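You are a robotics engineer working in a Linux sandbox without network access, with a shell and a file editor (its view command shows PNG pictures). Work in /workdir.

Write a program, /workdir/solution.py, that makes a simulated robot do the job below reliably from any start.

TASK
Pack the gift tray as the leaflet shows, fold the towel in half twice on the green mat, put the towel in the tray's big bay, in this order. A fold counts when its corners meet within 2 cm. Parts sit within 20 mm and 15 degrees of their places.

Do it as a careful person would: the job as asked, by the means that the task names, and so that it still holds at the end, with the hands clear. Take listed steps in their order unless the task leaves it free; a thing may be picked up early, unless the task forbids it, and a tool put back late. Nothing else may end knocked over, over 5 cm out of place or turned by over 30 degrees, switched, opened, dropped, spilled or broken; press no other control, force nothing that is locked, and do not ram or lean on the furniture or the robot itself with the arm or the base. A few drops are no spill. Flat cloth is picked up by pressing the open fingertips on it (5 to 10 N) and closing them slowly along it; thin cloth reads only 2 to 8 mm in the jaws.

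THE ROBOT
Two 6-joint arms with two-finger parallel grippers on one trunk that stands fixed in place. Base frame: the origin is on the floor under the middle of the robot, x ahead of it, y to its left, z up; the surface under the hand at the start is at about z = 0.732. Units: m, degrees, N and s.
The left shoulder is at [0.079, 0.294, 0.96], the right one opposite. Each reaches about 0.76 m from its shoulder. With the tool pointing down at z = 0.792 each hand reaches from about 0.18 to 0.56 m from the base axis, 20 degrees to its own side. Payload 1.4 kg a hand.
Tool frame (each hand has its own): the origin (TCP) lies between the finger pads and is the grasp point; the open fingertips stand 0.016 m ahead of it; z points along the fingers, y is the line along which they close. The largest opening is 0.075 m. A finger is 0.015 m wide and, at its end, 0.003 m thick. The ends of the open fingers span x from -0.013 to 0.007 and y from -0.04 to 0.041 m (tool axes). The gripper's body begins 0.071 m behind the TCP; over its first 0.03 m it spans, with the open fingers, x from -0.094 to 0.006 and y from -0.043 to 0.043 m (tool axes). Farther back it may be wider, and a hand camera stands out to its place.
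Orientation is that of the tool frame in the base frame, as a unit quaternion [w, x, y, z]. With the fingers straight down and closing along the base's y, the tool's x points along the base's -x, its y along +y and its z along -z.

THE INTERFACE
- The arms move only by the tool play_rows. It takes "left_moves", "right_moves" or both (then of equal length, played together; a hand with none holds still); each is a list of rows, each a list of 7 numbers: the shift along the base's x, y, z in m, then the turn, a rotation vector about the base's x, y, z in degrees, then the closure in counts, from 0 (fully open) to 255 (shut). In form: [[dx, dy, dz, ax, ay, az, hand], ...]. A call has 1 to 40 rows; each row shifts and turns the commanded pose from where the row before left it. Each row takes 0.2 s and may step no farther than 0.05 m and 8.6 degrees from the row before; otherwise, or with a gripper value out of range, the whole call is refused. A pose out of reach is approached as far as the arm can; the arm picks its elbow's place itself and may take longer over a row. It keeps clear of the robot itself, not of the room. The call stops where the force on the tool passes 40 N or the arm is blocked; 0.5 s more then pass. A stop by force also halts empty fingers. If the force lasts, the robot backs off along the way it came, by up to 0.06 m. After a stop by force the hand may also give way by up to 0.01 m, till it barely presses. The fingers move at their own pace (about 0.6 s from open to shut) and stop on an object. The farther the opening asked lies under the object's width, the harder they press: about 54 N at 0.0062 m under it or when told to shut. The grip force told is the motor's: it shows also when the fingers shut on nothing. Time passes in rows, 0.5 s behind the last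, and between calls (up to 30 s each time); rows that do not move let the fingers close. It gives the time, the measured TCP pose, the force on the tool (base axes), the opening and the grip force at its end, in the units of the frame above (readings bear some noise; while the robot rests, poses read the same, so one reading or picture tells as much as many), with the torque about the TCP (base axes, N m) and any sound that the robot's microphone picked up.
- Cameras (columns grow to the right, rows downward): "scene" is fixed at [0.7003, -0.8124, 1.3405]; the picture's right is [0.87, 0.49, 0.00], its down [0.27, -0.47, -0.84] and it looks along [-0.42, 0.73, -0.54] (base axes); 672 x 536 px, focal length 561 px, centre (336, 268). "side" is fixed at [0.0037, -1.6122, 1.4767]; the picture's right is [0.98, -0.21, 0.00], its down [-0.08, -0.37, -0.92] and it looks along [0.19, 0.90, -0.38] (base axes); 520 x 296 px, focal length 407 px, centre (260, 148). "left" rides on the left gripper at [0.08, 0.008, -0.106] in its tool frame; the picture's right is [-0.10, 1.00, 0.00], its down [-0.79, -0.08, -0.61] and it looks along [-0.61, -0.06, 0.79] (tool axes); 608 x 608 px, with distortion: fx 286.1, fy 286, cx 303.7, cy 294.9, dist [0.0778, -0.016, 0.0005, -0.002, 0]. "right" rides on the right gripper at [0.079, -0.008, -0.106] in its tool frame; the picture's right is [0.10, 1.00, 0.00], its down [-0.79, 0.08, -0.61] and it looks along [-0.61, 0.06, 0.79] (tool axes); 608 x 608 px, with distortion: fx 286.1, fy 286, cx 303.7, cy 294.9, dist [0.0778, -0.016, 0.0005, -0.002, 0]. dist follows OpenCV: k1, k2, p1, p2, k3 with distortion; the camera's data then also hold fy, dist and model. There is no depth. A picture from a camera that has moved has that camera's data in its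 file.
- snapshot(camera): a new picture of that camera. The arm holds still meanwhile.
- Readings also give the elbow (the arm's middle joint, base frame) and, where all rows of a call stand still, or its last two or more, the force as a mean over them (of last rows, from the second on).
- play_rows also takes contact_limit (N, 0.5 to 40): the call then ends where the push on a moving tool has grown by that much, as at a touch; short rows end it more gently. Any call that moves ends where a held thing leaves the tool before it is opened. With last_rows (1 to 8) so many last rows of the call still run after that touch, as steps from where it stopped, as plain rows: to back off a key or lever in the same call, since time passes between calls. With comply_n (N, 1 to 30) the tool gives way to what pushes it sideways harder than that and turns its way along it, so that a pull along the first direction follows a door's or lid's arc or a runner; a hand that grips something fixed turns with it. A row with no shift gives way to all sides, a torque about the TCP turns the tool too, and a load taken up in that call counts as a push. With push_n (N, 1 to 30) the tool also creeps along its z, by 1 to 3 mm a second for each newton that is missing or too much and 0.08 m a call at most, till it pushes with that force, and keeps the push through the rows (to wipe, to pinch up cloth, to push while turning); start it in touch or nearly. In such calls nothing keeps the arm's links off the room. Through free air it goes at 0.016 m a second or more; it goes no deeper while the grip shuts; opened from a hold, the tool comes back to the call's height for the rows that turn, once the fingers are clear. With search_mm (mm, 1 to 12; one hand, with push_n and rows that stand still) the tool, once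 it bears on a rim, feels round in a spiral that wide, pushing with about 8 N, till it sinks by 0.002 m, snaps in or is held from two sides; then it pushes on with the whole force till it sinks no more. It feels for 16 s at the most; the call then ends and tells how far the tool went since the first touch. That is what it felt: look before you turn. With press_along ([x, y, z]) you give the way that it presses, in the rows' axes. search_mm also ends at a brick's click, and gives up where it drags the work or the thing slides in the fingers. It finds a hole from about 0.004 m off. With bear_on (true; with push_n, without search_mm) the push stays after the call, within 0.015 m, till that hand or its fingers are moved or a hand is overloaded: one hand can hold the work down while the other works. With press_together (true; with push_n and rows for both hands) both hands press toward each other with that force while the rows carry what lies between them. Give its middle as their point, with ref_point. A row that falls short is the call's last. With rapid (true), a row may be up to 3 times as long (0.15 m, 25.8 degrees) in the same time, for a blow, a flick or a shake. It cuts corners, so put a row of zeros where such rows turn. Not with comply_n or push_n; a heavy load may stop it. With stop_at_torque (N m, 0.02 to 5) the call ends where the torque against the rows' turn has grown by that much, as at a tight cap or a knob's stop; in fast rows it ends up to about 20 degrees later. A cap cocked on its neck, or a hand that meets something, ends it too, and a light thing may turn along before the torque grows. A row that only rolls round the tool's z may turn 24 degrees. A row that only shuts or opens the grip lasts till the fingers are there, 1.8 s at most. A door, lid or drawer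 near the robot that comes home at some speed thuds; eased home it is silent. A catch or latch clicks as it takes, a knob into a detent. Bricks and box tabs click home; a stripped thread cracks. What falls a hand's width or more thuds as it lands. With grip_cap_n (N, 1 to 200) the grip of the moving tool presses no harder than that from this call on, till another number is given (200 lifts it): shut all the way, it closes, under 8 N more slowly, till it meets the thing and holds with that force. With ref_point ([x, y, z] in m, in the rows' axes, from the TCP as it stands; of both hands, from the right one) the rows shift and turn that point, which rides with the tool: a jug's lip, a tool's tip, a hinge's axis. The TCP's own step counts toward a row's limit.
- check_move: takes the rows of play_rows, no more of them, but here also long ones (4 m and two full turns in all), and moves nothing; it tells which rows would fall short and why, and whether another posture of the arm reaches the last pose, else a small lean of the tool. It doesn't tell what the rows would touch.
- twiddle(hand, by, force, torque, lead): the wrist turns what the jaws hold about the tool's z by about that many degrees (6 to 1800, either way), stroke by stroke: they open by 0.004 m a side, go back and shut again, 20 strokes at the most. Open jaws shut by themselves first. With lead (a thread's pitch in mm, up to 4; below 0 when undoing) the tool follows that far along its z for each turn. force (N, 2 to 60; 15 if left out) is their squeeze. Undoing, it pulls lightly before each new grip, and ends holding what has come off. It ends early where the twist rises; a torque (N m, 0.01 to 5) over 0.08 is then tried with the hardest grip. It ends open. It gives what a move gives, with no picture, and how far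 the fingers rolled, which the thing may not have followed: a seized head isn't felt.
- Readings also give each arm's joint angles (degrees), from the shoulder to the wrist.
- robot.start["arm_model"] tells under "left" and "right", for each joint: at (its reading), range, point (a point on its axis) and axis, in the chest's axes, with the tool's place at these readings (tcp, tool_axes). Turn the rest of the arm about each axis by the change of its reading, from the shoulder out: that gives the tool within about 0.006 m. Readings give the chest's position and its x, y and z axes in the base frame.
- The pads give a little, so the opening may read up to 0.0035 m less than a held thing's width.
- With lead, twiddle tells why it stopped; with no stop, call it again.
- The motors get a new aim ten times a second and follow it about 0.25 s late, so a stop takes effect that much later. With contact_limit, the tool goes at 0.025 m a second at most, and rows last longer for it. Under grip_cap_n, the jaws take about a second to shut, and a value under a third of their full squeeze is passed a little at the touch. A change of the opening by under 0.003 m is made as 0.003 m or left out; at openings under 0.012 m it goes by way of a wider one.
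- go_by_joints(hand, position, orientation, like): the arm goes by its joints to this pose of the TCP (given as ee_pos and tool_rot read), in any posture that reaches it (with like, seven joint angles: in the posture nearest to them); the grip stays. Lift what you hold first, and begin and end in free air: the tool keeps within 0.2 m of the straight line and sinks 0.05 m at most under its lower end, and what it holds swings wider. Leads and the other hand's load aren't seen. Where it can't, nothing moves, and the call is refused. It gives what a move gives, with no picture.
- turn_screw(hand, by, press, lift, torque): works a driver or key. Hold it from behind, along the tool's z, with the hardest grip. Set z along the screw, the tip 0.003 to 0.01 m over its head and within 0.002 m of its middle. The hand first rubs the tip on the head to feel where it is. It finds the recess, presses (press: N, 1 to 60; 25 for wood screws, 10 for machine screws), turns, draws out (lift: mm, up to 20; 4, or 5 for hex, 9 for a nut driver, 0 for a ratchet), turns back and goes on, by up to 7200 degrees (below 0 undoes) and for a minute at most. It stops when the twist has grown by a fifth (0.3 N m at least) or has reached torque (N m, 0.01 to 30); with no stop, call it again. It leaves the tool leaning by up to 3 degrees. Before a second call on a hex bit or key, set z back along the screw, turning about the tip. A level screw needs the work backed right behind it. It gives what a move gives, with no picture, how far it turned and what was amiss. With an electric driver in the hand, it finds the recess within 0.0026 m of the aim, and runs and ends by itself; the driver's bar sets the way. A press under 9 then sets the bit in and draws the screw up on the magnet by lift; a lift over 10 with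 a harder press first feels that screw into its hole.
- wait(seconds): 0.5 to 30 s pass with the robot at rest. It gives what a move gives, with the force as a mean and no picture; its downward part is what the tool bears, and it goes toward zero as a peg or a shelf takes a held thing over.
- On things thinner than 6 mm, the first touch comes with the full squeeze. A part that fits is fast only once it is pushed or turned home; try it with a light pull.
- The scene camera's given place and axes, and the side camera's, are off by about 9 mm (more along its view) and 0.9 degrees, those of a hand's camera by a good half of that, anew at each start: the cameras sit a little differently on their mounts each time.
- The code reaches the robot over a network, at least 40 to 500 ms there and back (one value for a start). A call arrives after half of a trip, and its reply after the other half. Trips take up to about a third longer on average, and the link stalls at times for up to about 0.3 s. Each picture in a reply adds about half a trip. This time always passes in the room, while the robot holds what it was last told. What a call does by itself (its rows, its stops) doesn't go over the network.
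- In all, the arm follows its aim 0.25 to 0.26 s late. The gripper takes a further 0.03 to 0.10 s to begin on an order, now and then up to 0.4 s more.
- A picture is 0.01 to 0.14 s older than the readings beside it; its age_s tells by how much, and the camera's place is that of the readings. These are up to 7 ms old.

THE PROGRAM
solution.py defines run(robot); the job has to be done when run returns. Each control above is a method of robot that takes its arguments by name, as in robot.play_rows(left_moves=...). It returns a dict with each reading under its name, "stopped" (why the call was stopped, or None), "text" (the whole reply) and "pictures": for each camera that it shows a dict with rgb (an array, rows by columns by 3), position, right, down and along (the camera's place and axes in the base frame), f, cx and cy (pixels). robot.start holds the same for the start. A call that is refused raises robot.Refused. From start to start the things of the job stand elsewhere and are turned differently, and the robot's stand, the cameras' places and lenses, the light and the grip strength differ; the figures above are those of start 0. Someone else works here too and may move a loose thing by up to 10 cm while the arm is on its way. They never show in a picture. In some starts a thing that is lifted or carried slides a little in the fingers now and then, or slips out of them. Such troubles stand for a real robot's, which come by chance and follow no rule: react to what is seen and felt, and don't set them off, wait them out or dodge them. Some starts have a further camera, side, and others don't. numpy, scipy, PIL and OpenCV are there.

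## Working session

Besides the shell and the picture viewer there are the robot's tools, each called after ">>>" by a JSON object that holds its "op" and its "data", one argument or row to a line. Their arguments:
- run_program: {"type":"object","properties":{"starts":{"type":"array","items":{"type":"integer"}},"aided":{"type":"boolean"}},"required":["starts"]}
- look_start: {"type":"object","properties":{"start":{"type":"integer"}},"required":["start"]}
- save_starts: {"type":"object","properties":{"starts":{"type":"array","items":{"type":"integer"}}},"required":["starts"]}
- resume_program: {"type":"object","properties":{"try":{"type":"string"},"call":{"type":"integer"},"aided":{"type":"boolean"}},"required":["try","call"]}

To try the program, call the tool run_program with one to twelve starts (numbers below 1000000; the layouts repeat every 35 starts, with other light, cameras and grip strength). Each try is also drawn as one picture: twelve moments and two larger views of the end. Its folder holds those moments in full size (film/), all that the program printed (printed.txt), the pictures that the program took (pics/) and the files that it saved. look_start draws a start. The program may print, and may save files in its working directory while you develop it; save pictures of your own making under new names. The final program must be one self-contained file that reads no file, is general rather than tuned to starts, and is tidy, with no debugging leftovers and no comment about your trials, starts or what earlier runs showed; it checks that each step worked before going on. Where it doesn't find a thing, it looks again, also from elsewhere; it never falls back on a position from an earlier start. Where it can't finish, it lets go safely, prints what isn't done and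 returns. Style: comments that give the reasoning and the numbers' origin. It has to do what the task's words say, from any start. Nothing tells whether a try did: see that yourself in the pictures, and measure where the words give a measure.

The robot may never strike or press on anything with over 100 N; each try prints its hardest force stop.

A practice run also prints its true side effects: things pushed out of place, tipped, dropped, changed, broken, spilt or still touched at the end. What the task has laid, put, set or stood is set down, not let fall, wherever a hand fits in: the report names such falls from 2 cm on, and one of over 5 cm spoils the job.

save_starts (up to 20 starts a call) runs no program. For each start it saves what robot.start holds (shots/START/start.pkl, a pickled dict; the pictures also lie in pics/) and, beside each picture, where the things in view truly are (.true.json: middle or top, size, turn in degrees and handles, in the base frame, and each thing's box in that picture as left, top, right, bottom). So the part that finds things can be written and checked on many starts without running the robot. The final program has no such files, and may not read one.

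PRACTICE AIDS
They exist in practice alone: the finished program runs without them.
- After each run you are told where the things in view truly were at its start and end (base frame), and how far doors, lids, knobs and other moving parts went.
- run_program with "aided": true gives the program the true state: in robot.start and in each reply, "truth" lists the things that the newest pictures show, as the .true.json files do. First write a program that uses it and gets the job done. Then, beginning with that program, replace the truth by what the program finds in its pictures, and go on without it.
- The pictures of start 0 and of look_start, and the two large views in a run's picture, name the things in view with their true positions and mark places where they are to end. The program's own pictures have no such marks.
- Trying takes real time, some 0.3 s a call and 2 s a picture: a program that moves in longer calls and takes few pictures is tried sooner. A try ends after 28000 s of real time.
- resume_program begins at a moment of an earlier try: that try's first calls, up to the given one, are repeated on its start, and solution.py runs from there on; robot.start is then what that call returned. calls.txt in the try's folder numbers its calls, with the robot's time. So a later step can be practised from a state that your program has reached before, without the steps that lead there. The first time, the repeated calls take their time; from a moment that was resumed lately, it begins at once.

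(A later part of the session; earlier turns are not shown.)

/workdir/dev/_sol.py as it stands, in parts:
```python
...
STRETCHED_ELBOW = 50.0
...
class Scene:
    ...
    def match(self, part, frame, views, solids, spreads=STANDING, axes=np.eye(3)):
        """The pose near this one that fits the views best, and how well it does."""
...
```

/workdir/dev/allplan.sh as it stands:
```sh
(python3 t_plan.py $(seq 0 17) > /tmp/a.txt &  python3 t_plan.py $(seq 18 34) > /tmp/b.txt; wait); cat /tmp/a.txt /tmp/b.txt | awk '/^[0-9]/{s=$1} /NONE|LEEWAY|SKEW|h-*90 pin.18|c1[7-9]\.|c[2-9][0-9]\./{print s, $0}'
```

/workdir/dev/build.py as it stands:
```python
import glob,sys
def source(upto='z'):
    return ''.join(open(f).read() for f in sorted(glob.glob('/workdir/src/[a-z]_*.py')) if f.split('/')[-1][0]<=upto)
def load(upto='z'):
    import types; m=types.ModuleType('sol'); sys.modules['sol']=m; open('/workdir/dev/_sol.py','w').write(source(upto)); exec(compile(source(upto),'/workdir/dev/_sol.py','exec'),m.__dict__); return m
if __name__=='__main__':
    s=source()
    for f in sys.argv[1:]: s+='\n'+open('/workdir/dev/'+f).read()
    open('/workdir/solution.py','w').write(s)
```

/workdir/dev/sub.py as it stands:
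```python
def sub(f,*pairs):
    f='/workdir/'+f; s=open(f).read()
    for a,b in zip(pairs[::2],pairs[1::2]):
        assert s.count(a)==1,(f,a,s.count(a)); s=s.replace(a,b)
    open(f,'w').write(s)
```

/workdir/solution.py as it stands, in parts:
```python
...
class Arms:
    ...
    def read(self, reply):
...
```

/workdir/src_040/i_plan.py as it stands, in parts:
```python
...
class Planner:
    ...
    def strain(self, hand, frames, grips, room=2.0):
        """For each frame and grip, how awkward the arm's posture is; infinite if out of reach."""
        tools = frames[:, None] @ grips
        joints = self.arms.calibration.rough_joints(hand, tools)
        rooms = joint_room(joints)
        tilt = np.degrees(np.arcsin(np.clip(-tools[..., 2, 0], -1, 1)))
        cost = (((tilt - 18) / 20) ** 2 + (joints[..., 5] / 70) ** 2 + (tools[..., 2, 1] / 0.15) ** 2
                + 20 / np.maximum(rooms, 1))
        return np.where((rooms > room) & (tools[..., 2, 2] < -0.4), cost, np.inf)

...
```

```bash
cd /workdir; cat src/j_pack.py; cat dev/t_plan.py; cat dev/aid.py dev/spy.py dev/e12.py dev/e17.py dev/e22.py
```

```text
# ---------------------------------------------------------------------------------------------
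# Packing the parts
# ---------------------------------------------------------------------------------------------

FOAM_SQUEEZED = 0.54      # the full grip squeezes a foam slide to this share of its width


class Slip(Exception):
    """The part has left the jaws."""


class Move:
    """One part taken up and set down by one hand, with a look before every step."""

    def __init__(self, scene, part, plan):
        self.scene, self.arms, self.part, self.plan, self.hand = scene, scene.arms, part, plan, plan.hand
        self.hold, self.width = part.grips[part.holds[plan.grip]], part.width(part.holds[plan.grip])
        self.squeezed = self.width * (FOAM_SQUEEZED if part.soft else 1.0)
        self.held = inverse(self.hold)          # the part's pose in the tool frame
        self.goal = inverse(self.arms.calibration.tray) @ plan.goal      # it moves with the tray

    def approach(self):
        """Bring the open jaws around the part, if it still lies as planned; tells whether they are."""
        arms, scene, hand, part = self.arms, self.scene, self.hand, self.part
        planned, grip = part.pose, part.grips[self.plan.grip]
        heights = (max(HOVER, SAFE_Z - (planned @ grip)[2, 3]), HOVER)
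        tool = next(tool for tool in (arms.above(hand, planned @ grip, h) for h in heights) if tool is not None)
        scene.go(hand, arms.reach(hand, [tool])[0], self.plan.opening)
        for height in (HOVER / 2, 0.0):
            if not scene.recheck(part, scene.look(hand)) or not part.is_near(planned, 0.008, 6):
                return False
            tool = arms.above(hand, part.pose @ grip, height)
            if tool is None:
                return False
            if not arms.arrive(hand, tool):      # the fingers have landed on something
                self.give_up_grip()
                return False
        return True

    def close(self):
        """Shut the jaws; tells whether they hold the part."""
        arms, hand, part = self.arms, self.hand, self.part
        # The jaws centre the part and turn it square; the rest of the hand's miss stays.
        miss = inverse(arms.tool(hand)) @ part.pose @ part.grips[self.plan.grip]
        self.held = shifted(self.held, miss[:3, 3] * (1, 0, 1))
        if not part.soft:
            arms.grip([hand], self.width - 0.002, rows=3)      # slowly, so as not to knock it
        for _ in range(3):
            if not arms.grip([hand], 0.0, rows=2):
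                break
        if -0.008 < arms.opening[hand] - self.squeezed < 0.015:
            return True
        arms.grip([hand], self.plan.opening, rows=3)
        self.give_up_grip()
        return False

    def give_up_grip(self):
        """Have the part looked at afresh, and prefer other pinches from now on."""
        if self.part.pose is not None:
            self.part.lose()
        self.part.grip_costs.reshape(-1, TILTS)[self.plan.grip // TILTS] += 3

    def check(self, result=None):
        """Pass on the result of a move, unless the jaws have shut on nothing."""
        if self.arms.opening[self.hand] < self.squeezed / 2:
            raise Slip()
        return result

    def has_slid(self):
        """See how the part sits in the jaws. Under 5 mm and 7 degrees, the eyes are as likely to err."""
        squeeze = self.arms.opening[self.hand] / self.width if self.part.soft else 1.0
        seen = self.scene.in_jaws(self.part, self.held, squeeze, self.scene.look(self.hand))
        distance, angle = gap(inverse(self.held), inverse(seen))
        if distance < 0.005 and angle < 7:
            self.held = shifted(self.held, 0.3 * carry(seen - self.held, self.part.middle))
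            return False
        self.held, self.hold = seen, inverse(seen)
        return True

    def find_way(self, to_towel):
        """A path for the lifted part to above its goal, or else to the next best one; None if none."""
        hand, tray, planner = self.hand, self.arms.calibration.tray, Planner(self.scene, self.part)
        start = shifted(self.arms.tool(hand), -CARRY_LIFTS[0] * UP)
        choices = [((tray @ self.goal)[None], 0.0), planner.relays([self.goal[:3, :3]])]
        if self.scene.in_tray(tray @ self.goal):
            choices = choices[1:] if to_towel else [choices[0], planner.places(), choices[1]]
        for (goals, costs), spare in itertools.product(choices, (0.0, 0.005)):
            goals = goals + spare * (pose(UP) - np.eye(4))       # the fingertips may now reach lower
            costs = costs + planner.strain(hand, goals, self.hold[None], room=0.5)[:, 0]
            way = planner.way(hand, start, self.hold, self.width, goals, costs)
            if way:
                self.goal = inverse(tray) @ goals[way[0]]
                return way[1]
        return None

    def carry(self, to_towel):
        """Take the lifted part over, on a new way whenever it has slid; tells whether it got there."""
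        arms, hand = self.arms, self.hand
        for _ in range(4):
            path = self.find_way(to_towel)
            if path is None:
                return False
            stopped = (self.check(arms.move({hand: [arms.calibration.true_tool(hand, path[0])]}, pace=0.3))
                       or self.check(arms.follow({hand: path}, pace=0.5)))
            if not (self.has_slid() or stopped):
                break
        return not stopped

    def lower(self):
        """Set the part down on its goal; tells whether it got all the way down."""
        arms, hand, tray = self.arms, self.hand, self.arms.calibration.tray
        goal, in_tray = tray @ self.goal @ inverse(self.held), self.scene.in_tray(tray @ self.goal)
        for height in (arms.tool(hand)[2, 3] - goal[2, 3], 0.008, 0.0):
            tool = arms.above(hand, goal, height)
            if tool is None:
                return False
            if not self.check(arms.arrive(hand, tool, strokes=2)):
                return height < 0.01 and not in_tray      # on the towel there is nothing else to meet
        if in_tray and self.part.nudge:
            self.check(arms.arrive(hand, shifted(goal, self.part.nudge * tray[:3, 1]), strokes=2))
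        return True

    def deliver(self):
        """Lift, carry and lower the part. What will not go into the tray is taken to the towel."""
        for misses in range(4):
            self.check(self.arms.rise(self.hand, CARRY_LIFTS[0], pace=0.25))
            self.has_slid()
            if not self.carry(to_towel=misses > 1):
                return False
            if self.lower():
                return True
        return False

    def put_down(self):
        """With no way to go, lower the part onto whatever is under it."""
        load = np.vstack([carry(self.held, self.part.surface), hand_points(round(self.width + RELEASE_SPARE, 3))])
        headroom = self.scene.space(without=self.part).headroom(carry(self.arms.tool(self.hand), load), 0.0)
        self.arms.rise(self.hand, -headroom, pace=0.2)

    def release(self, delivered):
        """Let go, and see whether the part stays as it was set down."""
        arms, scene, hand, part = self.arms, self.scene, self.hand, self.part
        if not delivered:
            self.put_down()
        position, axes = (arms.tool(hand) @ self.held)[:3, 3], (arms.calibration.tray @ self.goal)[:3, :3]
        expected = part.pose = scene.rested(part, pose(position, axes))
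        arms.grip([hand], min(self.width + RELEASE_SPARE + 0.002, OPEN), rows=2)
        arms.rise(hand, HOVER)
        view = scene.look(hand)
        if delivered:
            scene.recheck(part, view)
        if part.pose is not None:
            if not (delivered and part.is_near(expected, 0.009, 8)):
                part.lose()
            elif scene.in_tray(part.pose):
                scene.inspect(part, view)

    def run(self):
        try:
            if not (self.approach() and self.close()):
                return
        except Trouble:
            return self.give_up_grip()
        try:
            try:
                delivered = self.deliver()
            except Trouble:
                delivered = False
            self.release(delivered)
        except Slip:
            self.part.pose = self.arms.tool(self.hand) @ self.held
            self.part.lose()


def tug(scene, part, hand, tool, shift):
    """Move a part along the table with the shut fingertips: pressed on foam, or else from behind."""
    arms, planned = scene.arms, part.pose
    scene.go(hand, arms.reach(hand, [arms.above(hand, tool, HOVER)])[0], 0.0)
    if scene.recheck(part, scene.look(hand)) and part.is_near(planned, 0.008, 6):
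        tool = shifted(tool, (part.pose - planned)[:3, 3])
        if all(end is not None and arms.arrive(hand, end) for end in (arms.above(hand, tool, z) for z in (0.03, 0.002))):
            press = dict(push_n=4, press_along=[0, 0, -1]) if part.soft else {}
            arms.grip([hand], 0.0, rows=5, **press)
            arms.move({hand: [shifted(arms.tool(hand), shift)]}, pace=0.12, **press)
            part.pose = shifted(part.pose, shift)
        part.lose()


def clear_around(scene, part):
    """Move the nearest loose neighbour that can be taken onto the towel; tells whether one was."""
    loose = [other for other in scene.others(part) if not scene.is_packed(other)]
    for other in sorted(loose, key=lambda other: gap(other.pose, part.pose)[0]):
        planner = Planner(scene, other)
        plan = gap(other.pose, part.pose)[0] < 0.2 and planner.plan_either(*planner.relays())
        if plan:
            Move(scene, other, plan).run()
            return True
    return False


def pack(scene, part):
    """Bring one part to its place, in as many moves as that takes."""
    for _ in range(12):
        for lost in scene.parts:
            if lost.pose is None:
                scene.search(lost)
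        if scene.is_packed(part):
            return
        planner = Planner(scene, part)
        plan = planner.next_move()
        way = None if plan else planner.tug()
        if plan:
            Move(scene, part, plan).run()
        elif way:
            tug(scene, part, *way)
        elif not clear_around(scene, part):
            raise Trouble(f"no hand can take the {part.name}")
    raise Trouble(f"the {part.name} did not get to its place")
from ld import *
import json,glob,sys
def truth(s):
    T={}
    for k in (s,s+35):
        for f in glob.glob(f'../shots/{k}/pics/*.true.json'):
            for t in json.load(open(f))['things']: T[t['name']]=t
    return T
def setup(s):
    T=truth(s); arms=Arms(FakeRobot(pickle.load(open(f'../shots/{s}/start.pkl','rb')))); m=T['green mat']['top']; c=arms.calibration
    c.state[48:]=[m[0]*1e3,m[1]*1e3,0,m[0]*1e3,m[1]*1e3-425,0]; sc=Scene(arms)
    L=T.get('leaflet',dict(centre=[m[0]+.33,m[1]-.15],yaw=-90))
    sc.surroundings=[carry(flat_pose(*L['centre'][:2],TABLE_Z,L['yaw']+90),LEAFLET),carry(c.mat,box_corners((-.6,.508,0),(.7,.9,1))),carry(c.tray,NEIGHBOURS)]
    for p,n in zip(sc.parts,NAMES): t=T[n]; p.pose=flat_pose(*t['centre'][:2],t['foot_top_z'][0],t['yaw']+(90 if 'slide' in n else 0))
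    return sc
def desc(p,pl):
    g=p.grips[pl.grip]; tilt=np.degrees(np.arcsin(-(p.pose@g)[2,0])); pin=(g[:3,3]+g[:3,:3]@PINCH)*1e3
    return '%s c%.1f t%d h%d pin(%d,%d,%d) w%d o%d%s'%(pl.hand[0],pl.cost,tilt,round(np.degrees(np.arctan2(-g[0,1],g[1,1]))),*pin.round(),p.width(pl.grip)*1e3,pl.opening*1e3,' SKEW' if p.holds[pl.grip]!=pl.grip else '')
def why(sc,p):
    P=Planner(sc,p); st=P.strain('left',p.pose[None],p.grips)[0]; gs=np.flatnonzero(np.isfinite(st)); n=[]
    for sp in (Space([]),Space(sc.surroundings+ROBOT_SOLIDS),P.space): P.space=sp; n.append(sum(bool(P.approach('left',g)) for g in gs))
    return f'({p.pose[0,3]:.3f},{p.pose[1,3]:.3f},{yaw_of(p.pose):.0f}) r={np.linalg.norm(p.pose[:2,3]-ARM_BASE["left"][:2]):.3f} ik {len(gs)} table/walls/all {n}'
if __name__=='__main__':
  for s in map(int,sys.argv[1:]):
    sc=setup(s); t=time.time(); L=[]
    for p in sc.parts:
        txt=p.name[:7]+':'; home=Planner(sc,p).places()[0][0]
        for k in range(3):
            pl=Planner(sc,p).next_move()
            if pl is None: 
                t1=time.time(); w=Planner(sc,p).tug()
                if w is None: txt+=' NONE!!! '+why(sc,p); break
                txt+=' TUG %s %s %s z%s %.0fs'%(w[0],carry(inverse(p.pose)@w[1],(0,0,.016)).round(3),w[2].round(3),w[1][:3,2].round(2),time.time()-t1); p.pose=shifted(p.pose,w[2]); continue
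            txt+=' '+desc(p,pl); p.pose=pl.goal
            if sc.in_tray(pl.goal):
                if np.linalg.norm(pl.goal[:3,3]-home[:3,3])>.001: txt+=' LEEWAY'+str(((pl.goal[:3,3]-home[:3,3])*1e3).round())+str(round(yaw_of(pl.goal)))
                break
            txt+=' ->(%.2f,%.2f,%d)'%(*pl.goal[:2,3],yaw_of(pl.goal))
        p.pose=home; L.append(txt)
        if p.name=='brush': p.pose=shifted(p.pose,(0,.007,0))
    print(s,'%.0fs'%(time.time()-t),'\n   '.join(L),flush=True)
# ---- development harness (never part of the final program)
import pickle, time, traceback
np.set_printoptions(linewidth=220,suppress=True,precision=4)
def out(*a):
    with open('out.txt','a') as f: print(*a,file=f)
class Tap:
    """logs calls and keeps pictures"""
    def __init__(s,robot):
        s.robot=robot; s.start=robot.start; s.Refused=robot.Refused; s.log=[]; s.last=robot.start; s.T={}; s.n=0; s.t0=time.time(); s.note(robot.start)
    def note(s,r):
        T=r.get('truth') or []; T=T['things'] if isinstance(T,dict) else T
        for t in T: s.T[t['name']]=t
        return T
    def play_rows(s,**k):
        t=time.time(); r=s.robot.play_rows(**k); s.last=r; s.n+=1
        hs=[h for h in HANDS if h+'_moves' in k]
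        out('#%d t%.1f (%.0f+%.1f)'%(s.n,r['t'],t-s.t0,time.time()-t),len(k[hs[0]+'_moves']),{a:b for a,b in k.items() if 'moves' not in a} or '',*[x for h in hs for x in (h[0],r[h+'_ee_pos'],np.delete(r[h+'_joint angles'],2).round().astype(int),'F',r[h+'_contact_force'],'w',r[h+'_gripper_width'],r[h+'_grasp_force'])],r['stopped'] or '', [l for l in r['text'].split('\n') if 'sound' in l.lower() or 'heard' in l.lower()] or '')
        return r
    def snapshot(s,camera):
        t=time.time(); r=s.robot.snapshot(camera=camera); s.n+=1; T=s.note(r)
        s.log.append(dict(n=s.n,cam=camera,pic=dict(r['pictures'][camera]),truth=T,read={k:v for k,v in s.last.items() if k not in('pictures','truth','text')}))
        out('#%d snap'%s.n,camera,'idx',len(s.log)-1,'(%.1f)'%(time.time()-t))
        return r
    def save(s,**extra):
        pickle.dump(dict(log=s.log,T=s.T,**extra),open('log.pkl','wb'))
_pic=Arms.picture
def _picture(self,hand):
    v=_pic(self,hand); self.robot.log[-1].update(joints=v.joints,slack=v.slack,opening=v.opening,view=None); return v
Arms.picture=_picture
def gauge(arms,T):
    m=T['green mat']; return arms.calibration.mat@inverse(flat_pose(*m['top'][:2],MAT_Z,wrap(m['yaw']+90,180)))
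NAMES=['blue left-foot slide','blue right-foot slide','soap bar','nail brush','bubble bath']
real_run=run
def run(robot):
    tap=Tap(robot); arms=Arms(tap)
    try: arms=experiment(tap,arms) or arms
    except Exception: out(traceback.format_exc()); print(traceback.format_exc().strip().split("\n")[-1])
    tap.save(state=arms.calibration.state,cov=arms.calibration.covariance,gains=arms.gains)
def checkpoint(tap,obj):
    class P(pickle.Pickler):
        def persistent_id(s,o):
            if o is tap: return 'tap'
            if isinstance(o,type) and o.__name__ in globals() and globals()[o.__name__] is o: return 'cls:'+o.__name__
    with open('ck_%d.pkl'%tap.n,'wb') as f: P(f).dump((obj,tap.T))
    out('CHECKPOINT',tap.n)
def restore(tap,run,n):
    class U(pickle.Unpickler):
        def persistent_load(s,p): return tap if p=='tap' else globals()[p[4:]]
    obj,T=U(open(f'/workdir/runs/{run}/ck_{n}.pkl','rb')).load(); tap.T={**T,**tap.T}; tap.n=n; return obj
# ---- logs what the program believes against the truth (if aided)
def part_truth(tap,arms,part,like=None):
    n=NAMES[['left slide','right slide','soap','brush','bottle'].index(part.name)]; t=tap.T.get(n)
    if t is None or 'green mat' not in tap.T: return None,{}
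    F=gauge(arms,tap.T)@flat_pose(*t['centre'][:2],t['foot_top_z'][0],t['yaw']+(90 if 'slide' in n else 0))
    if like is not None:
        F=min((F@flat_pose(0,0,0,u-part.turns[0]) for u in (part.turns if len(part.turns)<4 else range(360))),key=lambda f:gap(f,like)[1])
    return F,t
def show(F): return 'None' if F is None else '(%.0f,%.0f,%.0f|%.0f t%.0f)'%(*F[:3,3]*1e3,yaw_of(F),np.degrees(np.arccos(np.clip(F[2,2],-1,1))))
def perr(sc,part,P):
    if P is None: return 'LOST'
    F,t=part_truth(sc.arms.robot,sc.arms,part,P)
    if F is None: return show(P)
    e=(carry(P,part.middle)-carry(gauge(sc.arms,sc.arms.robot.T),t['centre']))*1e3
    return '%s err %s yaw %.0f truetilt %d'%(show(P),e.round().astype(int),yaw_of(inverse(F)@P),t['tilt'])
def spy(cls,name,after):
    f=getattr(cls,name)
    def g(self,*a,**k):
        t=time.process_time(); r=f(self,*a,**k); after(self,a,r,time.process_time()-t); return r
    setattr(cls,name,g)
def _mark(sc,part,kind,prior):
    sc.arms.robot.log[-1].update(part=part.name,kind=kind,prior=prior,state=sc.arms.calibration.state.copy())
_last={}
spy(Scene,'match',lambda s,a,r,t:_last.__setitem__(a[0].name,r))
spy(Scene,'look',lambda s,a,r,t:s.arms.robot.log[-1].update(camera=r.camera,tool=r.tool,state=s.arms.calibration.state.copy(),poses={p.name:p.pose for p in s.parts}))
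spy(Scene,'recheck',lambda s,a,r,t:(_mark(s,a[0],'rest',a[0].pose),out('RECHECK',a[0].name,r,perr(s,a[0],a[0].pose),'q%.2f s%.2f'%_last[a[0].name][2:],[(p.name,'q%.2f s%.2f'%_last[p.name][2:]) for p in s.parts if p.pose is None] or '')))
spy(Scene,'search',lambda s,a,r,t:out('SEARCHED',a[0].name,perr(s,a[0],a[0].pose),'%.0fs'%t))
spy(Scene,'examine',lambda s,a,r,t:out('EXAMINED',a[0].name,r,a[1].round(3)))
spy(Scene,"inspect",lambda s,a,r,t:out("INSPECTED",a[0].name,perr(s,a[0],a[0].pose),s.is_packed(a[0])))
spy(Scene,"follow_tray",lambda s,a,r,t:out("!TRAY",show(s.arms.calibration.tray)))
spy(Planner,"tug",lambda s,a,r,t:out("TUG",s.part.name,r and (r[0],r[2])))
spy(Scene,'explore',lambda s,a,r,t:[out('FOUND',p.name,perr(s,p,p.pose)) for p in s.parts]+[out('explore %.0fs'%t)])
def _slid(m,a,r,t):
    P=m.arms.tool(m.hand)@m.held; _mark(m.scene,m.part,'held',P); q=_last[m.part.name]
    out('SLID' if r else 'INHAND',m.part.name,perr(m.scene,m.part,P),'q%.2f s%.2f'%q[2:],'w',m.arms.opening[m.hand])
spy(Move,'has_slid',_slid)
for _n in ('approach','close','carry','lower','deliver'): spy(Move,_n,lambda m,a,r,t,_n=_n:r or out('FAILED',_n,m.part.name))
spy(Part,'lose',lambda p,a,r,t:out('LOSE',p.name,p.hint.round(3)))
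def _plan(P,a,pl,t):
    part=P.part
    if not pl: return out('PLAN NONE',part.name)
    g=part.grips[pl.grip]; T=part.pose@g
    out('PLAN',part.name,pl.hand,'c%.1f'%pl.cost,'tilt%d'%np.degrees(np.arcsin(-T[2,0])),'pin',((g[:3,3]+g[:3,:3]@PINCH)*1e3).round(),'hd%d'%np.degrees(np.arctan2(-g[0,1],g[1,1])),'w%d o%d'%(part.width(pl.grip)*1e3,pl.opening*1e3),'goal',show(pl.goal),'%.1fs'%t)
spy(Planner,'next_move',_plan)
def report(tap,sc):
    tap.snapshot('scene')
    for p in sc.parts:
        F,t=part_truth(tap,sc.arms,p)
        if F is not None: F=inverse(sc.arms.calibration.tray)@F; print(p.name,((F[:2,3]-p.place)*1e3).round(),round(yaw_of(F)),end='; ')
def mm(arms,p): return (carry(inverse(arms.calibration.mat),p)*1e3).round(1).tolist()
def tcorners(tap,arms,label='',snap=False):
    if snap and 'towel' in tap.T: tap.snapshot('scene')
    if 'towel' not in tap.T: return np.zeros((4,3))
    t=tap.T['towel']; G=gauge(arms,tap.T); c=carry(G,np.array(t.get('own_corners') or t['corners']))
    L=carry(inverse(arms.calibration.mat),c)*1e3; d=lambda i,j:(L[i]-L[j])[:2].round().astype(int).tolist()
    out('TOWEL',label,L.round().astype(int).tolist(),'c1-c0',d(1,0),'c2-c3',d(2,3),'c2-c0',d(2,0),'c3-c0',d(3,0))
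    return L
def flat_spread(L): return round(max(np.linalg.norm((a-b)[:2]) for a in L for b in L))
def _meas(T,a,r,t):
    f=inverse(T.arms.calibration.mat)@T.frame; out('MEASURED',T.layers,(f[:2,3]*1e3).round(),round(yaw_of(f),1),[mm(T.arms,c)[:2] for c in T.corners.values()]); tcorners(T.arms.robot,T.arms,'m%d'%T.layers)
    T.arms.robot.log[-1].update(towel=(T.layers,T.frame,T.half))
spy(Towel,'measure',_meas)
def _pinch(T,a,r,t):
    out('PINCH' if r else '!PINCH FAILED',T.layers,[T.arms.opening[h] for h in a[2]],r and {h:round(p.inset*1e3,1) for h,p in r.items()},'corners',[mm(T.arms,T.corner(a[0],al))[:2] for al in a[1].values()])
spy(Towel,'pinch',_pinch)
spy(Towel,'left_behind',lambda T,a,r,t:r and out('!LEFT BEHIND'))
def _pose(T,a,r,t,n):
    R=(r[0] if isinstance(r,tuple) else r); out(n,a[0] if isinstance(a[0],str) else '',mm(T.arms,carry(R,(0,0,.016))),'z',R[:3,2].round(2),'y',R[:3,1].round(2),r[1] if isinstance(r,tuple) else '')
for _n in ('pinch_pose','landing_pose','hanging_pose'): spy(Towel,_n,lambda T,a,r,t,_n=_n:_pose(T,a,r,t,_n))
_look=Scene.look
def _tl(s,h):
    v=_look(s,h)
    if getattr(s,'tw',0) and s.arms.opening[h]<.015: tcorners(s.arms.robot,s.arms,'held'); out('  tip',mm(s.arms,carry(v.tool,(0,0,.016))))
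    return v
Scene.look=_tl
_grip=Arms.grip
def _tg(s,hands,opening,rows=1,**o):
    rel=rows==4 and opening>.04 and 'towel' in s.robot.T and getattr(s,'tw',0)
    if rel:
        for h in hands: s.picture(h)
        tcorners(s.robot,s,'landed'); out('  LANDED',{h:mm(s,carry(s.tool(h),(0,0,.016))) for h in hands})
    return _grip(s,hands,opening,rows,**o)
Arms.grip=_tg
def variant(options):
    import os,random; v=random.Random(os.urandom(8)).choice(options); out('VARIANT',v); print('V',v,end=' '); return v
def towel_part(tap,sc):
    arms=sc.arms; sc.tw=arms.tw=1; T=Towel(sc); T.measure(); checkpoint(tap,T)
    T.fold(FAR,{'right':RIGHT,'left':LEFT},range(0,50,5),.055,{'right':.012*RIGHT,'left':.003*RIGHT}); checkpoint(tap,T); L=tcorners(tap,arms); print('F1',(L[1]-L[0])[:2].round(),(L[2]-L[3])[:2].round(),end=' ')
    T.fold(LEFT,{'left':NEAR},[0],.08,{'left':.001*RIGHT}); checkpoint(tap,T); L=tcorners(tap,arms); print('F2',(L[1:]-L[0])[:,:2].round().astype(int).tolist(),flat_spread(L),end=' ')
    globals()['PEEL']=variant((0.,.05,.09)); T.stow(); sc.look_at(carry(arms.calibration.tray,(0,.09,0)),.28,steep=True); L=tcorners(tap,arms,'stowed'); print('S',(L[1:]-L[0])[:,:2].round().astype(int).tolist(),flat_spread(L))
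    for h in HANDS: sc.go(h,PARKED[h])
def experiment(tap,arms):
    sc=Scene(arms); sc.explore(); towel_part(tap,sc)
# towel only, with structured records
import random,os
R=random.Random(os.urandom(8)); REC=[]
def local(arms,F): return inverse(arms.calibration.mat)@F
def rec(kind,T,hands=(),snap=False,**k):
    arms=T.arms; tap=arms.robot
    if snap:
        for h in hands: T.scene.look(h)
    t=tap.T.get('towel'); c=None if t is None else carry(inverse(arms.calibration.mat)@gauge(arms,tap.T),np.array(t.get('own_corners') or t['corners']))
    REC.append(dict(kind=kind,n=tap.n,layers=T.layers,truth=c,frame=local(arms,T.frame),seen={w:carry(inverse(arms.calibration.mat),p) for w,p in T.corners.items()},
        tool={h:local(arms,arms.tool(h)) for h in hands},w={h:arms.opening[h] for h in hands},G={h:arms.squeeze[h] for h in hands},F={h:arms.force[h] for h in hands},J={h:arms.joints[h] for h in hands},mat=arms.calibration.mat,tray=arms.calibration.tray,**k))
    pickle.dump(dict(rec=REC,V=VAR),open('rec.pkl','wb'))
TW=[]; VAR={}
spy(Towel,'__init__',lambda T,a,r,t:TW.append(T))
spy(Towel,'measure',lambda T,a,r,t:rec('measured',T))
spy(Towel,'pinch',lambda T,a,r,t:rec('pinched',T,list(a[2]),snap=bool(r),ok=r and {h:(p.inset,carry(inverse(T.arms.calibration.mat),max(p.track,key=lambda q:q[0]))) for h,p in r.items()},planned={h:local(T.arms,p) for h,p in a[2].items()}))
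spy(Towel,'let_go',lambda T,a,r,t:rec('left',T,list(a[0]),planned={h:local(T.arms,p) for h,p in a[0].items()}))
spy(Towel,'stow',lambda T,a,r,t:rec('stowed',T))
_send=Arms.send
def _s(s,poses,openings,**o):
    hs=list(poses); last=openings[hs[0]][-1]; T=TW and TW[-1].frame is not None and TW[-1]
    shut=T and last==0 and s.opening[hs[0]]>.025; opens=T and last>0 and s.asked_opening[hs[0]]==0
    if shut: rec('pressed',T,hs)
    if opens: rec('landed',T,hs,snap=True)
    r=_send(s,poses,openings,**o)
    if shut: rec('shut',T,hs,stopped=r)
    if opens: rec('opened',T,hs)
    return r
Arms.send=_s
def _f1(T,a,r,t): L=tcorners(T.arms.robot,T.arms); out('F1',(L[1]-L[0])[:2].round(),(L[2]-L[3])[:2].round())
def _f2(T,a,r,t): L=tcorners(T.arms.robot,T.arms); out('F2',(L[1:]-L[0])[:,:2].round().astype(int).tolist(),flat_spread(L))
def _st(T,a,r,t): L=tcorners(T.arms.robot,T.arms); out('FS',(L[1:]-L[0])[:,:2].round().astype(int).tolist(),flat_spread(L))
spy(Towel,'fold_first',_f1); spy(Towel,'fold_second',_f2); spy(Towel,'stow',_st)
def choose(): pass
def experiment(tap,arms):
    choose(); out('VARIANT',VAR); sc=Scene(arms); sc.explore(); T=Towel(sc); checkpoint(tap,T)
    T.fold_first(); T.fold_second(); T.stow(); withdraw(sc)
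# whole job with structured records (after e17.py)
import resource
SC=[]
spy(Scene,'__init__',lambda s,a,r,t:SC.append(s))
def rss(): return resource.getrusage(resource.RUSAGE_SELF).ru_maxrss//1024
spy(Towel,'draw',lambda T,a,r,t:r is a[0] or (out('DRAWN',T.layers,[(mm(T.arms,fingertips(a[0][h]))[:2],mm(T.arms,fingertips(r[h]))[:2]) for h in r]),rec('drawn',T,list(r),snap=True)))
def experiment(tap,arms):
    choose(); out('VARIANT',VAR)
    try: real_run(tap)
    except Exception: out(traceback.format_exc()); print(traceback.format_exc()[-300:])
    out('RSS',rss()); tap.snapshot('scene'); sc=SC[0]; txt=[]
    for p in sc.parts:
        F,t=part_truth(tap,sc.arms,p)
        if F is not None: F=inverse(sc.arms.calibration.tray)@F; txt+=[p.name,((F[:2,3]-p.place)*1e3).round(),round(yaw_of(F))]
    out('PARTS',*txt); return sc.arms
```

```bash
cd /workdir/dev; time sh allplan.sh > /tmp/before.txt; cat /tmp/a.txt /tmp/b.txt > /tmp/plan_before.txt; cat > /tmp/e.py <<'E'
from sub import sub
sub('src/i_plan.py', """                + 20 / np.maximum(rooms, 1))""", """                + 20 / np.maximum(rooms, 1) + np.maximum(STRETCHED_ELBOW - joints[..., 2], 0) / 5)""")
E
PYTHONPATH=. python3 /tmp/e.py; sh allplan.sh > /tmp/after.txt; cat /tmp/a.txt /tmp/b.txt > /tmp/plan_after.txt; echo BEFORE; cut -c1-220 /tmp/before.txt; echo AFTER; cut -c1-220 /tmp/after.txt; grep -c -- '->' /tmp/plan_before.txt /tmp/plan_after.txt; grep -A4 '^33 ' /tmp/plan_before.txt /tmp/plan_after.txt | cut -c1-200
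```

```text
BEFORE
1    soap: l c26.3 t51 h24 pin(-10,0,20) w53 o73 SKEW ->(0.40,-0.06,-59) r c1.4 t18 h90 pin(0,0,20) w60 o75
9    soap: l c16.2 t36 h-78 pin(0,0,14) w65 o75 SKEW ->(0.40,-0.01,80) r c1.8 t18 h-90 pin(0,0,20) w60 o75
10 10 9s left sl: l c18.5 t-21 h0 pin(-18,0,14) w68 o75 ->(0.40,-0.01,40) r c1.8 t18 h0 pin(-36,0,14) w59 o75
13 13 8s left sl: l c17.8 t45 h180 pin(-36,0,14) w60 o66 ->(0.45,-0.01,80) r c2.2 t18 h0 pin(-36,0,14) w59 o75
14    soap: l c22.2 t45 h24 pin(0,0,14) w58 o75 SKEW ->(0.45,-0.01,-40) r c1.6 t18 h90 pin(0,0,20) w60 o75
19    soap: l c7.2 t24 h90 pin(0,0,14) w60 o75 ->(0.46,0.04,-80) r c2.5 t24 h90 pin(0,0,14) w60 o75 LEEWAY[ 0. -3.  0.]-90
21    soap: TUG left [ 0.044 -0.005  0.008] [-0.027  0.048  0.   ] z[ 0.87 -0.   -0.5 ] 2s l c22.3 t48 h78 pin(0,0,20) w64 o75 SKEW ->(0.49,-0.01,-100) r c3.1 t24 h90 pin(0,0,14) w60 o75 LEEWAY[ 0. -3.  0.]-90
24    soap: l c26.7 t51 h168 pin(20,0,20) w46 o66 SKEW ->(0.43,0.04,140) r c1.3 t18 h-90 pin(0,0,20) w60 o75
31    brush: l c16.5 t48 h12 pin(0,0,11) w38 o58 SKEW ->(0.45,-0.01,-40) r c1.4 t24 h90 pin(0,0,11) w59 o75
AFTER
1    soap: l c28.2 t51 h24 pin(-10,0,20) w53 o73 SKEW ->(0.40,-0.06,-59) r c1.4 t18 h90 pin(0,0,20) w60 o75
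5    brush: l c18.5 t48 h0 pin(0,0,11) w33 o42 ->(0.45,0.04,-40) r c1.0 t21 h90 pin(0,0,11) w59 o75
9    soap: l c16.4 t36 h-78 pin(0,0,14) w65 o75 SKEW ->(0.40,-0.01,80) r c1.8 t18 h-90 pin(0,0,20) w60 o75
10 10 9s left sl: l c18.5 t-21 h0 pin(-18,0,14) w68 o75 ->(0.40,-0.01,40) r c1.8 t18 h0 pin(-36,0,14) w59 o75
13 13 7s left sl: l c17.8 t45 h180 pin(-36,0,14) w60 o66 ->(0.45,-0.01,80) r c2.2 t18 h0 pin(-36,0,14) w59 o75
14    soap: l c22.4 t48 h24 pin(0,0,14) w58 o75 SKEW ->(0.45,-0.01,-40) r c1.6 t18 h90 pin(0,0,20) w60 o75
19    soap: l c7.2 t24 h90 pin(0,0,14) w60 o75 ->(0.46,0.04,-80) r c2.5 t24 h90 pin(0,0,14) w60 o75 LEEWAY[ 0. -3.  0.]-90
19    brush: l c17.5 t48 h0 pin(-20,0,11) w33 o53 ->(0.49,0.04,-40) r c3.4 t24 h90 pin(0,0,11) w59 o75
21    soap: TUG left [ 0.044 -0.005  0.008] [-0.027  0.048  0.   ] z[ 0.87 -0.   -0.5 ] 2s l c24.2 t51 h78 pin(0,0,20) w64 o75 SKEW ->(0.49,-0.01,-100) r c3.1 t24 h90 pin(0,0,14) w60 o75 LEEWAY[ 0. -3.  0.]-90
23    soap: TUG left [0.043 0.002 0.009] [-0.028 -0.048  0.   ] z[ 0.86 -0.14 -0.49] 2s l c18.2 t51 h-90 pin(0,14,20) w60 o75 ->(0.46,-0.01,80) r c2.4 t18 h-90 pin(0,0,20) w60 o75
24    soap: l c28.5 t51 h156 pin(20,0,20) w53 o73 SKEW ->(0.43,0.04,140) r c1.3 t18 h-90 pin(0,0,20) w60 o75
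29    soap: l c17.1 t51 h90 pin(0,0,20) w60 o75 ->(0.45,0.04,-80) r c1.8 t18 h90 pin(0,0,20) w60 o75
31    brush: l c17.4 t48 h12 pin(0,0,11) w38 o58 SKEW ->(0.45,-0.01,-40) r c1.4 t24 h90 pin(0,0,11) w59 o75
/tmp/plan_before.txt:175
/tmp/plan_after.txt:175
/tmp/plan_before.txt:33 7s left sl: l c7.4 t14 h180 pin(-26,0,14) w61 o75 ->(0.32,0.09,100) r c2.9 t9 h0 pin(-26,0,14) w62 o75
/tmp/plan_before.txt-   right s: l c9.8 t-3 h0 pin(-36,0,14) w61 o75 ->(0.35,0.09,20) r c2.7 t9 h0 pin(-26,0,14) w62 o75
/tmp/plan_before.txt-   soap: l c5.7 t18 h0 pin(0,0,14) w42 o62 ->(0.35,0.09,-40) r c1.2 t18 h90 pin(0,0,20) w60 o75
/tmp/plan_before.txt-   brush: l c6.3 t29 h-90 pin(0,0,11) w59 o75 ->(0.32,0.09,0) r c0.9 t18 h90 pin(0,0,11) w59 o75
/tmp/plan_before.txt-   bottle: l c5.2 t24 h-60 pin(0,0,45) w29 o49 ->(0.35,0.09,20) r c0.7 t21 h30 pin(0,0,45) w29 o49
--
/tmp/plan_after.txt:33 7s left sl: l c7.4 t14 h180 pin(-26,0,14) w61 o75 ->(0.32,0.09,100) r c2.9 t9 h0 pin(-26,0,14) w62 o75
/tmp/plan_after.txt-   right s: l c9.8 t-3 h0 pin(-36,0,14) w61 o75 ->(0.35,0.09,20) r c2.7 t9 h0 pin(-26,0,14) w62 o75
/tmp/plan_after.txt-   soap: l c5.7 t18 h0 pin(0,0,14) w42 o62 ->(0.35,0.09,-40) r c1.2 t18 h90 pin(0,0,20) w60 o75
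/tmp/plan_after.txt-   brush: l c6.3 t29 h-90 pin(0,0,11) w59 o75 ->(0.32,0.09,0) r c0.9 t18 h90 pin(0,0,11) w59 o75
/tmp/plan_after.txt-   bottle: l c5.2 t24 h-60 pin(0,0,45) w29 o49 ->(0.35,0.09,20) r c0.7 t21 h30 pin(0,0,45) w29 o49
real	2m23.623s
user	4m9.637s
sys	0m18.934s
```

```bash
cd /workdir/dev; python3 - <<'E'
import re
def L(f):
    o=[];s=None
    for l in open(f):
        m=re.match(r'(\d+) \d+s (.*)',l)
        if m: s=m[1]; l=m[2]
        o.append((s,l.strip()))
    return o
a,b=L('/tmp/plan_before.txt'),L('/tmp/plan_after.txt')
n=0
for (s,x),(_,y) in zip(a,b):
    f=lambda t:re.sub(r' c\d+\.\d','',t)
    if f(x)!=f(y): n+=1; print(s,f(x)[:95],'\n   ',f(y)[:95])
print(n)
E
grep -E "^PLAN|FAILED" ../runs/042_start33/out.txt | cut -c1-160
```

```text
4 bottle: l t36 h30 pin(0,0,45) w30 o50 ->(0.40,-0.06,-80) r t24 h120 pin(0,0,45) w29 o49 
    bottle: l t39 h30 pin(0,0,45) w30 o50 ->(0.40,-0.06,-80) r t24 h120 pin(0,0,45) w29 o49
7 soap: l t39 h180 pin(0,0,14) w42 o62 ->(0.45,-0.01,140) r t18 h-90 pin(0,0,20) w60 o75 
    soap: l t42 h180 pin(0,0,14) w42 o62 ->(0.45,-0.01,140) r t18 h-90 pin(0,0,20) w60 o75
7 bottle: l t39 h-90 pin(0,0,45) w30 o50 ->(0.45,-0.01,40) r t26 h0 pin(0,0,45) w30 o50 
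    bottle: l t42 h-90 pin(0,0,45) w30 o50 ->(0.45,-0.01,40) r t26 h0 pin(0,0,45) w30 o50
9 brush: l t26 h-90 pin(0,0,11) w59 o75 ->(0.40,-0.01,40) r t21 h0 pin(0,0,11) w33 o53 
    brush: l t29 h-90 pin(0,0,11) w59 o75 ->(0.40,-0.01,40) r t21 h0 pin(0,0,11) w33 o53
12 soap: l t26 h0 pin(0,0,14) w42 o62 ->(0.36,0.09,-40) r t18 h90 pin(0,0,20) w60 o75 
    soap: l t29 h0 pin(0,0,14) w42 o62 ->(0.40,0.09,-40) r t18 h90 pin(0,0,20) w60 o75
14 soap: l t45 h24 pin(0,0,14) w58 o75 SKEW ->(0.45,-0.01,-40) r t18 h90 pin(0,0,20) w60 o75 
    soap: l t48 h24 pin(0,0,14) w58 o75 SKEW ->(0.45,-0.01,-40) r t18 h90 pin(0,0,20) w60 o75
17 soap: l t36 h-90 pin(0,0,14) w60 o75 ->(0.40,-0.01,80) r t18 h-90 pin(0,0,20) w60 o75 
    soap: l t39 h-90 pin(0,0,14) w60 o75 ->(0.40,-0.01,80) r t18 h-90 pin(0,0,20) w60 o75
18 brush: l t26 h180 pin(0,0,11) w33 o53 ->(0.45,-0.06,119) r t24 h-90 pin(0,0,11) w59 o75 
    brush: l t26 h180 pin(0,0,11) w33 o53 ->(0.45,-0.06,119) r t26 h-90 pin(0,6,11) w59 o75
18 bottle: l t21 h165 pin(0,0,45) w29 o49 ->(0.45,-0.06,160) r t29 h-135 pin(0,0,45) w30 o50 
    bottle: l t21 h165 pin(0,0,45) w29 o49 ->(0.45,-0.06,160) r t33 h-135 pin(0,0,45) w30 o50
20 soap: l t51 h0 pin(-11,0,20) w42 o62 ->(0.45,-0.06,-59) r t21 h90 pin(0,0,20) w60 o75 
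    soap: l t51 h0 pin(-20,0,20) w42 o62 ->(0.45,-0.06,-59) r t21 h90 pin(0,0,20) w60 o75
20 brush: l t36 h90 pin(0,0,11) w59 o75 ->(0.45,-0.06,-100) r t24 h90 pin(0,0,11) w59 o75 
    brush: l t36 h90 pin(0,0,11) w59 o75 ->(0.45,-0.06,-100) r t26 h90 pin(0,-6,11) w59 o75
20 bottle: l t21 h75 pin(0,0,45) w29 o49 ->(0.45,-0.06,-120) r t29 h150 pin(0,0,45) w30 o50 
    bottle: l t21 h75 pin(0,0,45) w29 o49 ->(0.45,-0.06,-120) r t33 h150 pin(0,0,45) w30 o50
21 soap: TUG left [ 0.044 -0.005  0.008] [-0.027  0.048  0.   ] z[ 0.87 -0.   -0.5 ] 2s l t48 h78  
    soap: TUG left [ 0.044 -0.005  0.008] [-0.027  0.048  0.   ] z[ 0.87 -0.   -0.5 ] 2s l t51 h78 
22 brush: l t39 h180 pin(0,0,11) w33 o53 ->(0.40,-0.01,140) r t21 h-90 pin(0,0,11) w59 o75 
    brush: l t45 h180 pin(0,0,11) w33 o53 ->(0.40,-0.01,140) r t21 h-90 pin(0,0,11) w59 o75
23 soap: TUG left [0.043 0.002 0.009] [-0.028 -0.048  0.   ] z[ 0.86 -0.14 -0.49] 2s l t51 h-90 pi 
    soap: TUG left [0.043 0.002 0.009] [-0.028 -0.048  0.   ] z[ 0.86 -0.14 -0.49] 2s l t51 h-90 pi
23 brush: l t29 h90 pin(0,0,11) w59 o75 ->(0.46,0.04,-80) r t24 h90 pin(0,0,11) w59 o75 
    brush: l t33 h90 pin(0,0,11) w59 o75 ->(0.46,0.04,-80) r t24 h90 pin(0,0,11) w59 o75
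24 soap: l t51 h168 pin(20,0,20) w46 o66 SKEW ->(0.43,0.04,140) r t18 h-90 pin(0,0,20) w60 o75 
    soap: l t51 h156 pin(20,0,20) w53 o73 SKEW ->(0.43,0.04,140) r t18 h-90 pin(0,0,20) w60 o75
25 brush: l t24 h90 pin(0,0,11) w59 o75 ->(0.45,-0.06,-100) r t24 h90 pin(0,0,11) w59 o75 
    brush: l t24 h90 pin(0,0,11) w59 o75 ->(0.45,-0.06,-100) r t26 h90 pin(0,-6,11) w59 o75
25 bottle: l t29 h-45 pin(0,0,45) w30 o50 ->(0.45,-0.06,0) r t29 h30 pin(0,0,45) w30 o50 
    bottle: l t29 h-45 pin(0,0,45) w30 o50 ->(0.45,-0.06,0) r t33 h30 pin(0,0,45) w30 o50
26 bottle: l t42 h90 pin(0,0,45) w30 o50 ->(0.45,0.04,-120) r t24 h165 pin(0,0,45) w29 o49 
    bottle: l t45 h90 pin(0,0,45) w30 o50 ->(0.45,0.04,-120) r t24 h165 pin(0,0,45) w29 o49
30 soap: l t36 h180 pin(0,0,14) w42 o62 ->(0.45,0.04,140) r t18 h-90 pin(0,0,20) w60 o75 
    soap: l t39 h180 pin(0,0,14) w42 o62 ->(0.45,0.04,140) r t18 h-90 pin(0,0,20) w60 o75
32 soap: l t45 h0 pin(0,0,14) w42 o62 ->(0.40,-0.01,-40) r t18 h90 pin(0,0,20) w60 o75 
    soap: l t48 h0 pin(0,0,14) w42 o62 ->(0.40,-0.01,-40) r t18 h90 pin(0,0,20) w60 o75
22
PLAN left slide left c7.2 tilt14 pin [-26.   0.  14.] hd180 w61 o75 goal (319,85,736|100 t0) 0.4s
FAILED approach left slide
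PLAN left slide left c7.2 tilt14 pin [-26.   0.  14.] hd180 w61 o75 goal (319,85,736|100 t0) 0.3s
FAILED approach left slide
PLAN left slide left c7.2 tilt14 pin [-26.   0.  14.] hd180 w61 o75 goal (320,85,736|100 t0) 0.3s
PLAN left slide right c2.6 tilt12 pin [-26.   0.  14.] hd0 w62 o75 goal (321,-341,735|0 t0) 0.3s
PLAN left slide right c2.4 tilt12 pin [-26.   0.  14.] hd0 w62 o75 goal (321,-341,735|0 t0) 0.3s
PLAN left slide right c2.4 tilt12 pin [-26.   0.  14.] hd0 w62 o75 goal (321,-341,735|-0 t0) 0.4s
PLAN left slide right c2.4 tilt12 pin [-26.   0.  14.] hd0 w62 o75 goal (321,-341,735|0 t0) 0.4s
PLAN right slide left c9.4 tilt-3 pin [-36.   0.  14.] hd0 w61 o75 goal (350,136,736|20 t0) 0.4s
PLAN right slide right c4.0 tilt3 pin [-36.   0.  14.] hd0 w60 o75 goal (322,-424,735|0 t0) 0.6s
FAILED approach right slide
PLAN right slide right c6.2 tilt0 pin [-60.   0.  14.] hd0 w57 o75 goal (322,-424,735|0 t0) 0.9s
PLAN right slide right c4.0 tilt3 pin [-36.   0.  14.] hd0 w60 o75 goal (322,-424,735|0 t0) 0.5s
FAILED approach right slide
PLAN right slide right c7.1 tilt0 pin [-72.   0.  14.] hd0 w57 o75 goal (322,-424,735|0 t0) 0.7s
```

```bash
cd /workdir; python3 dev/build.py aid.py spy.py e12.py e17.py e22.py && python3 -c "import ast;ast.parse(open('solution.py').read())"; pgrep -af "mem.txt|free -m" | head -2
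```

```text
969 sh -c while true; do date +%T; free -m | sed -n 2p; ps -eo rss,comm --sort=-rss | sed -n 2,10p | tr "\n" " "; echo; sleep 10; done
```

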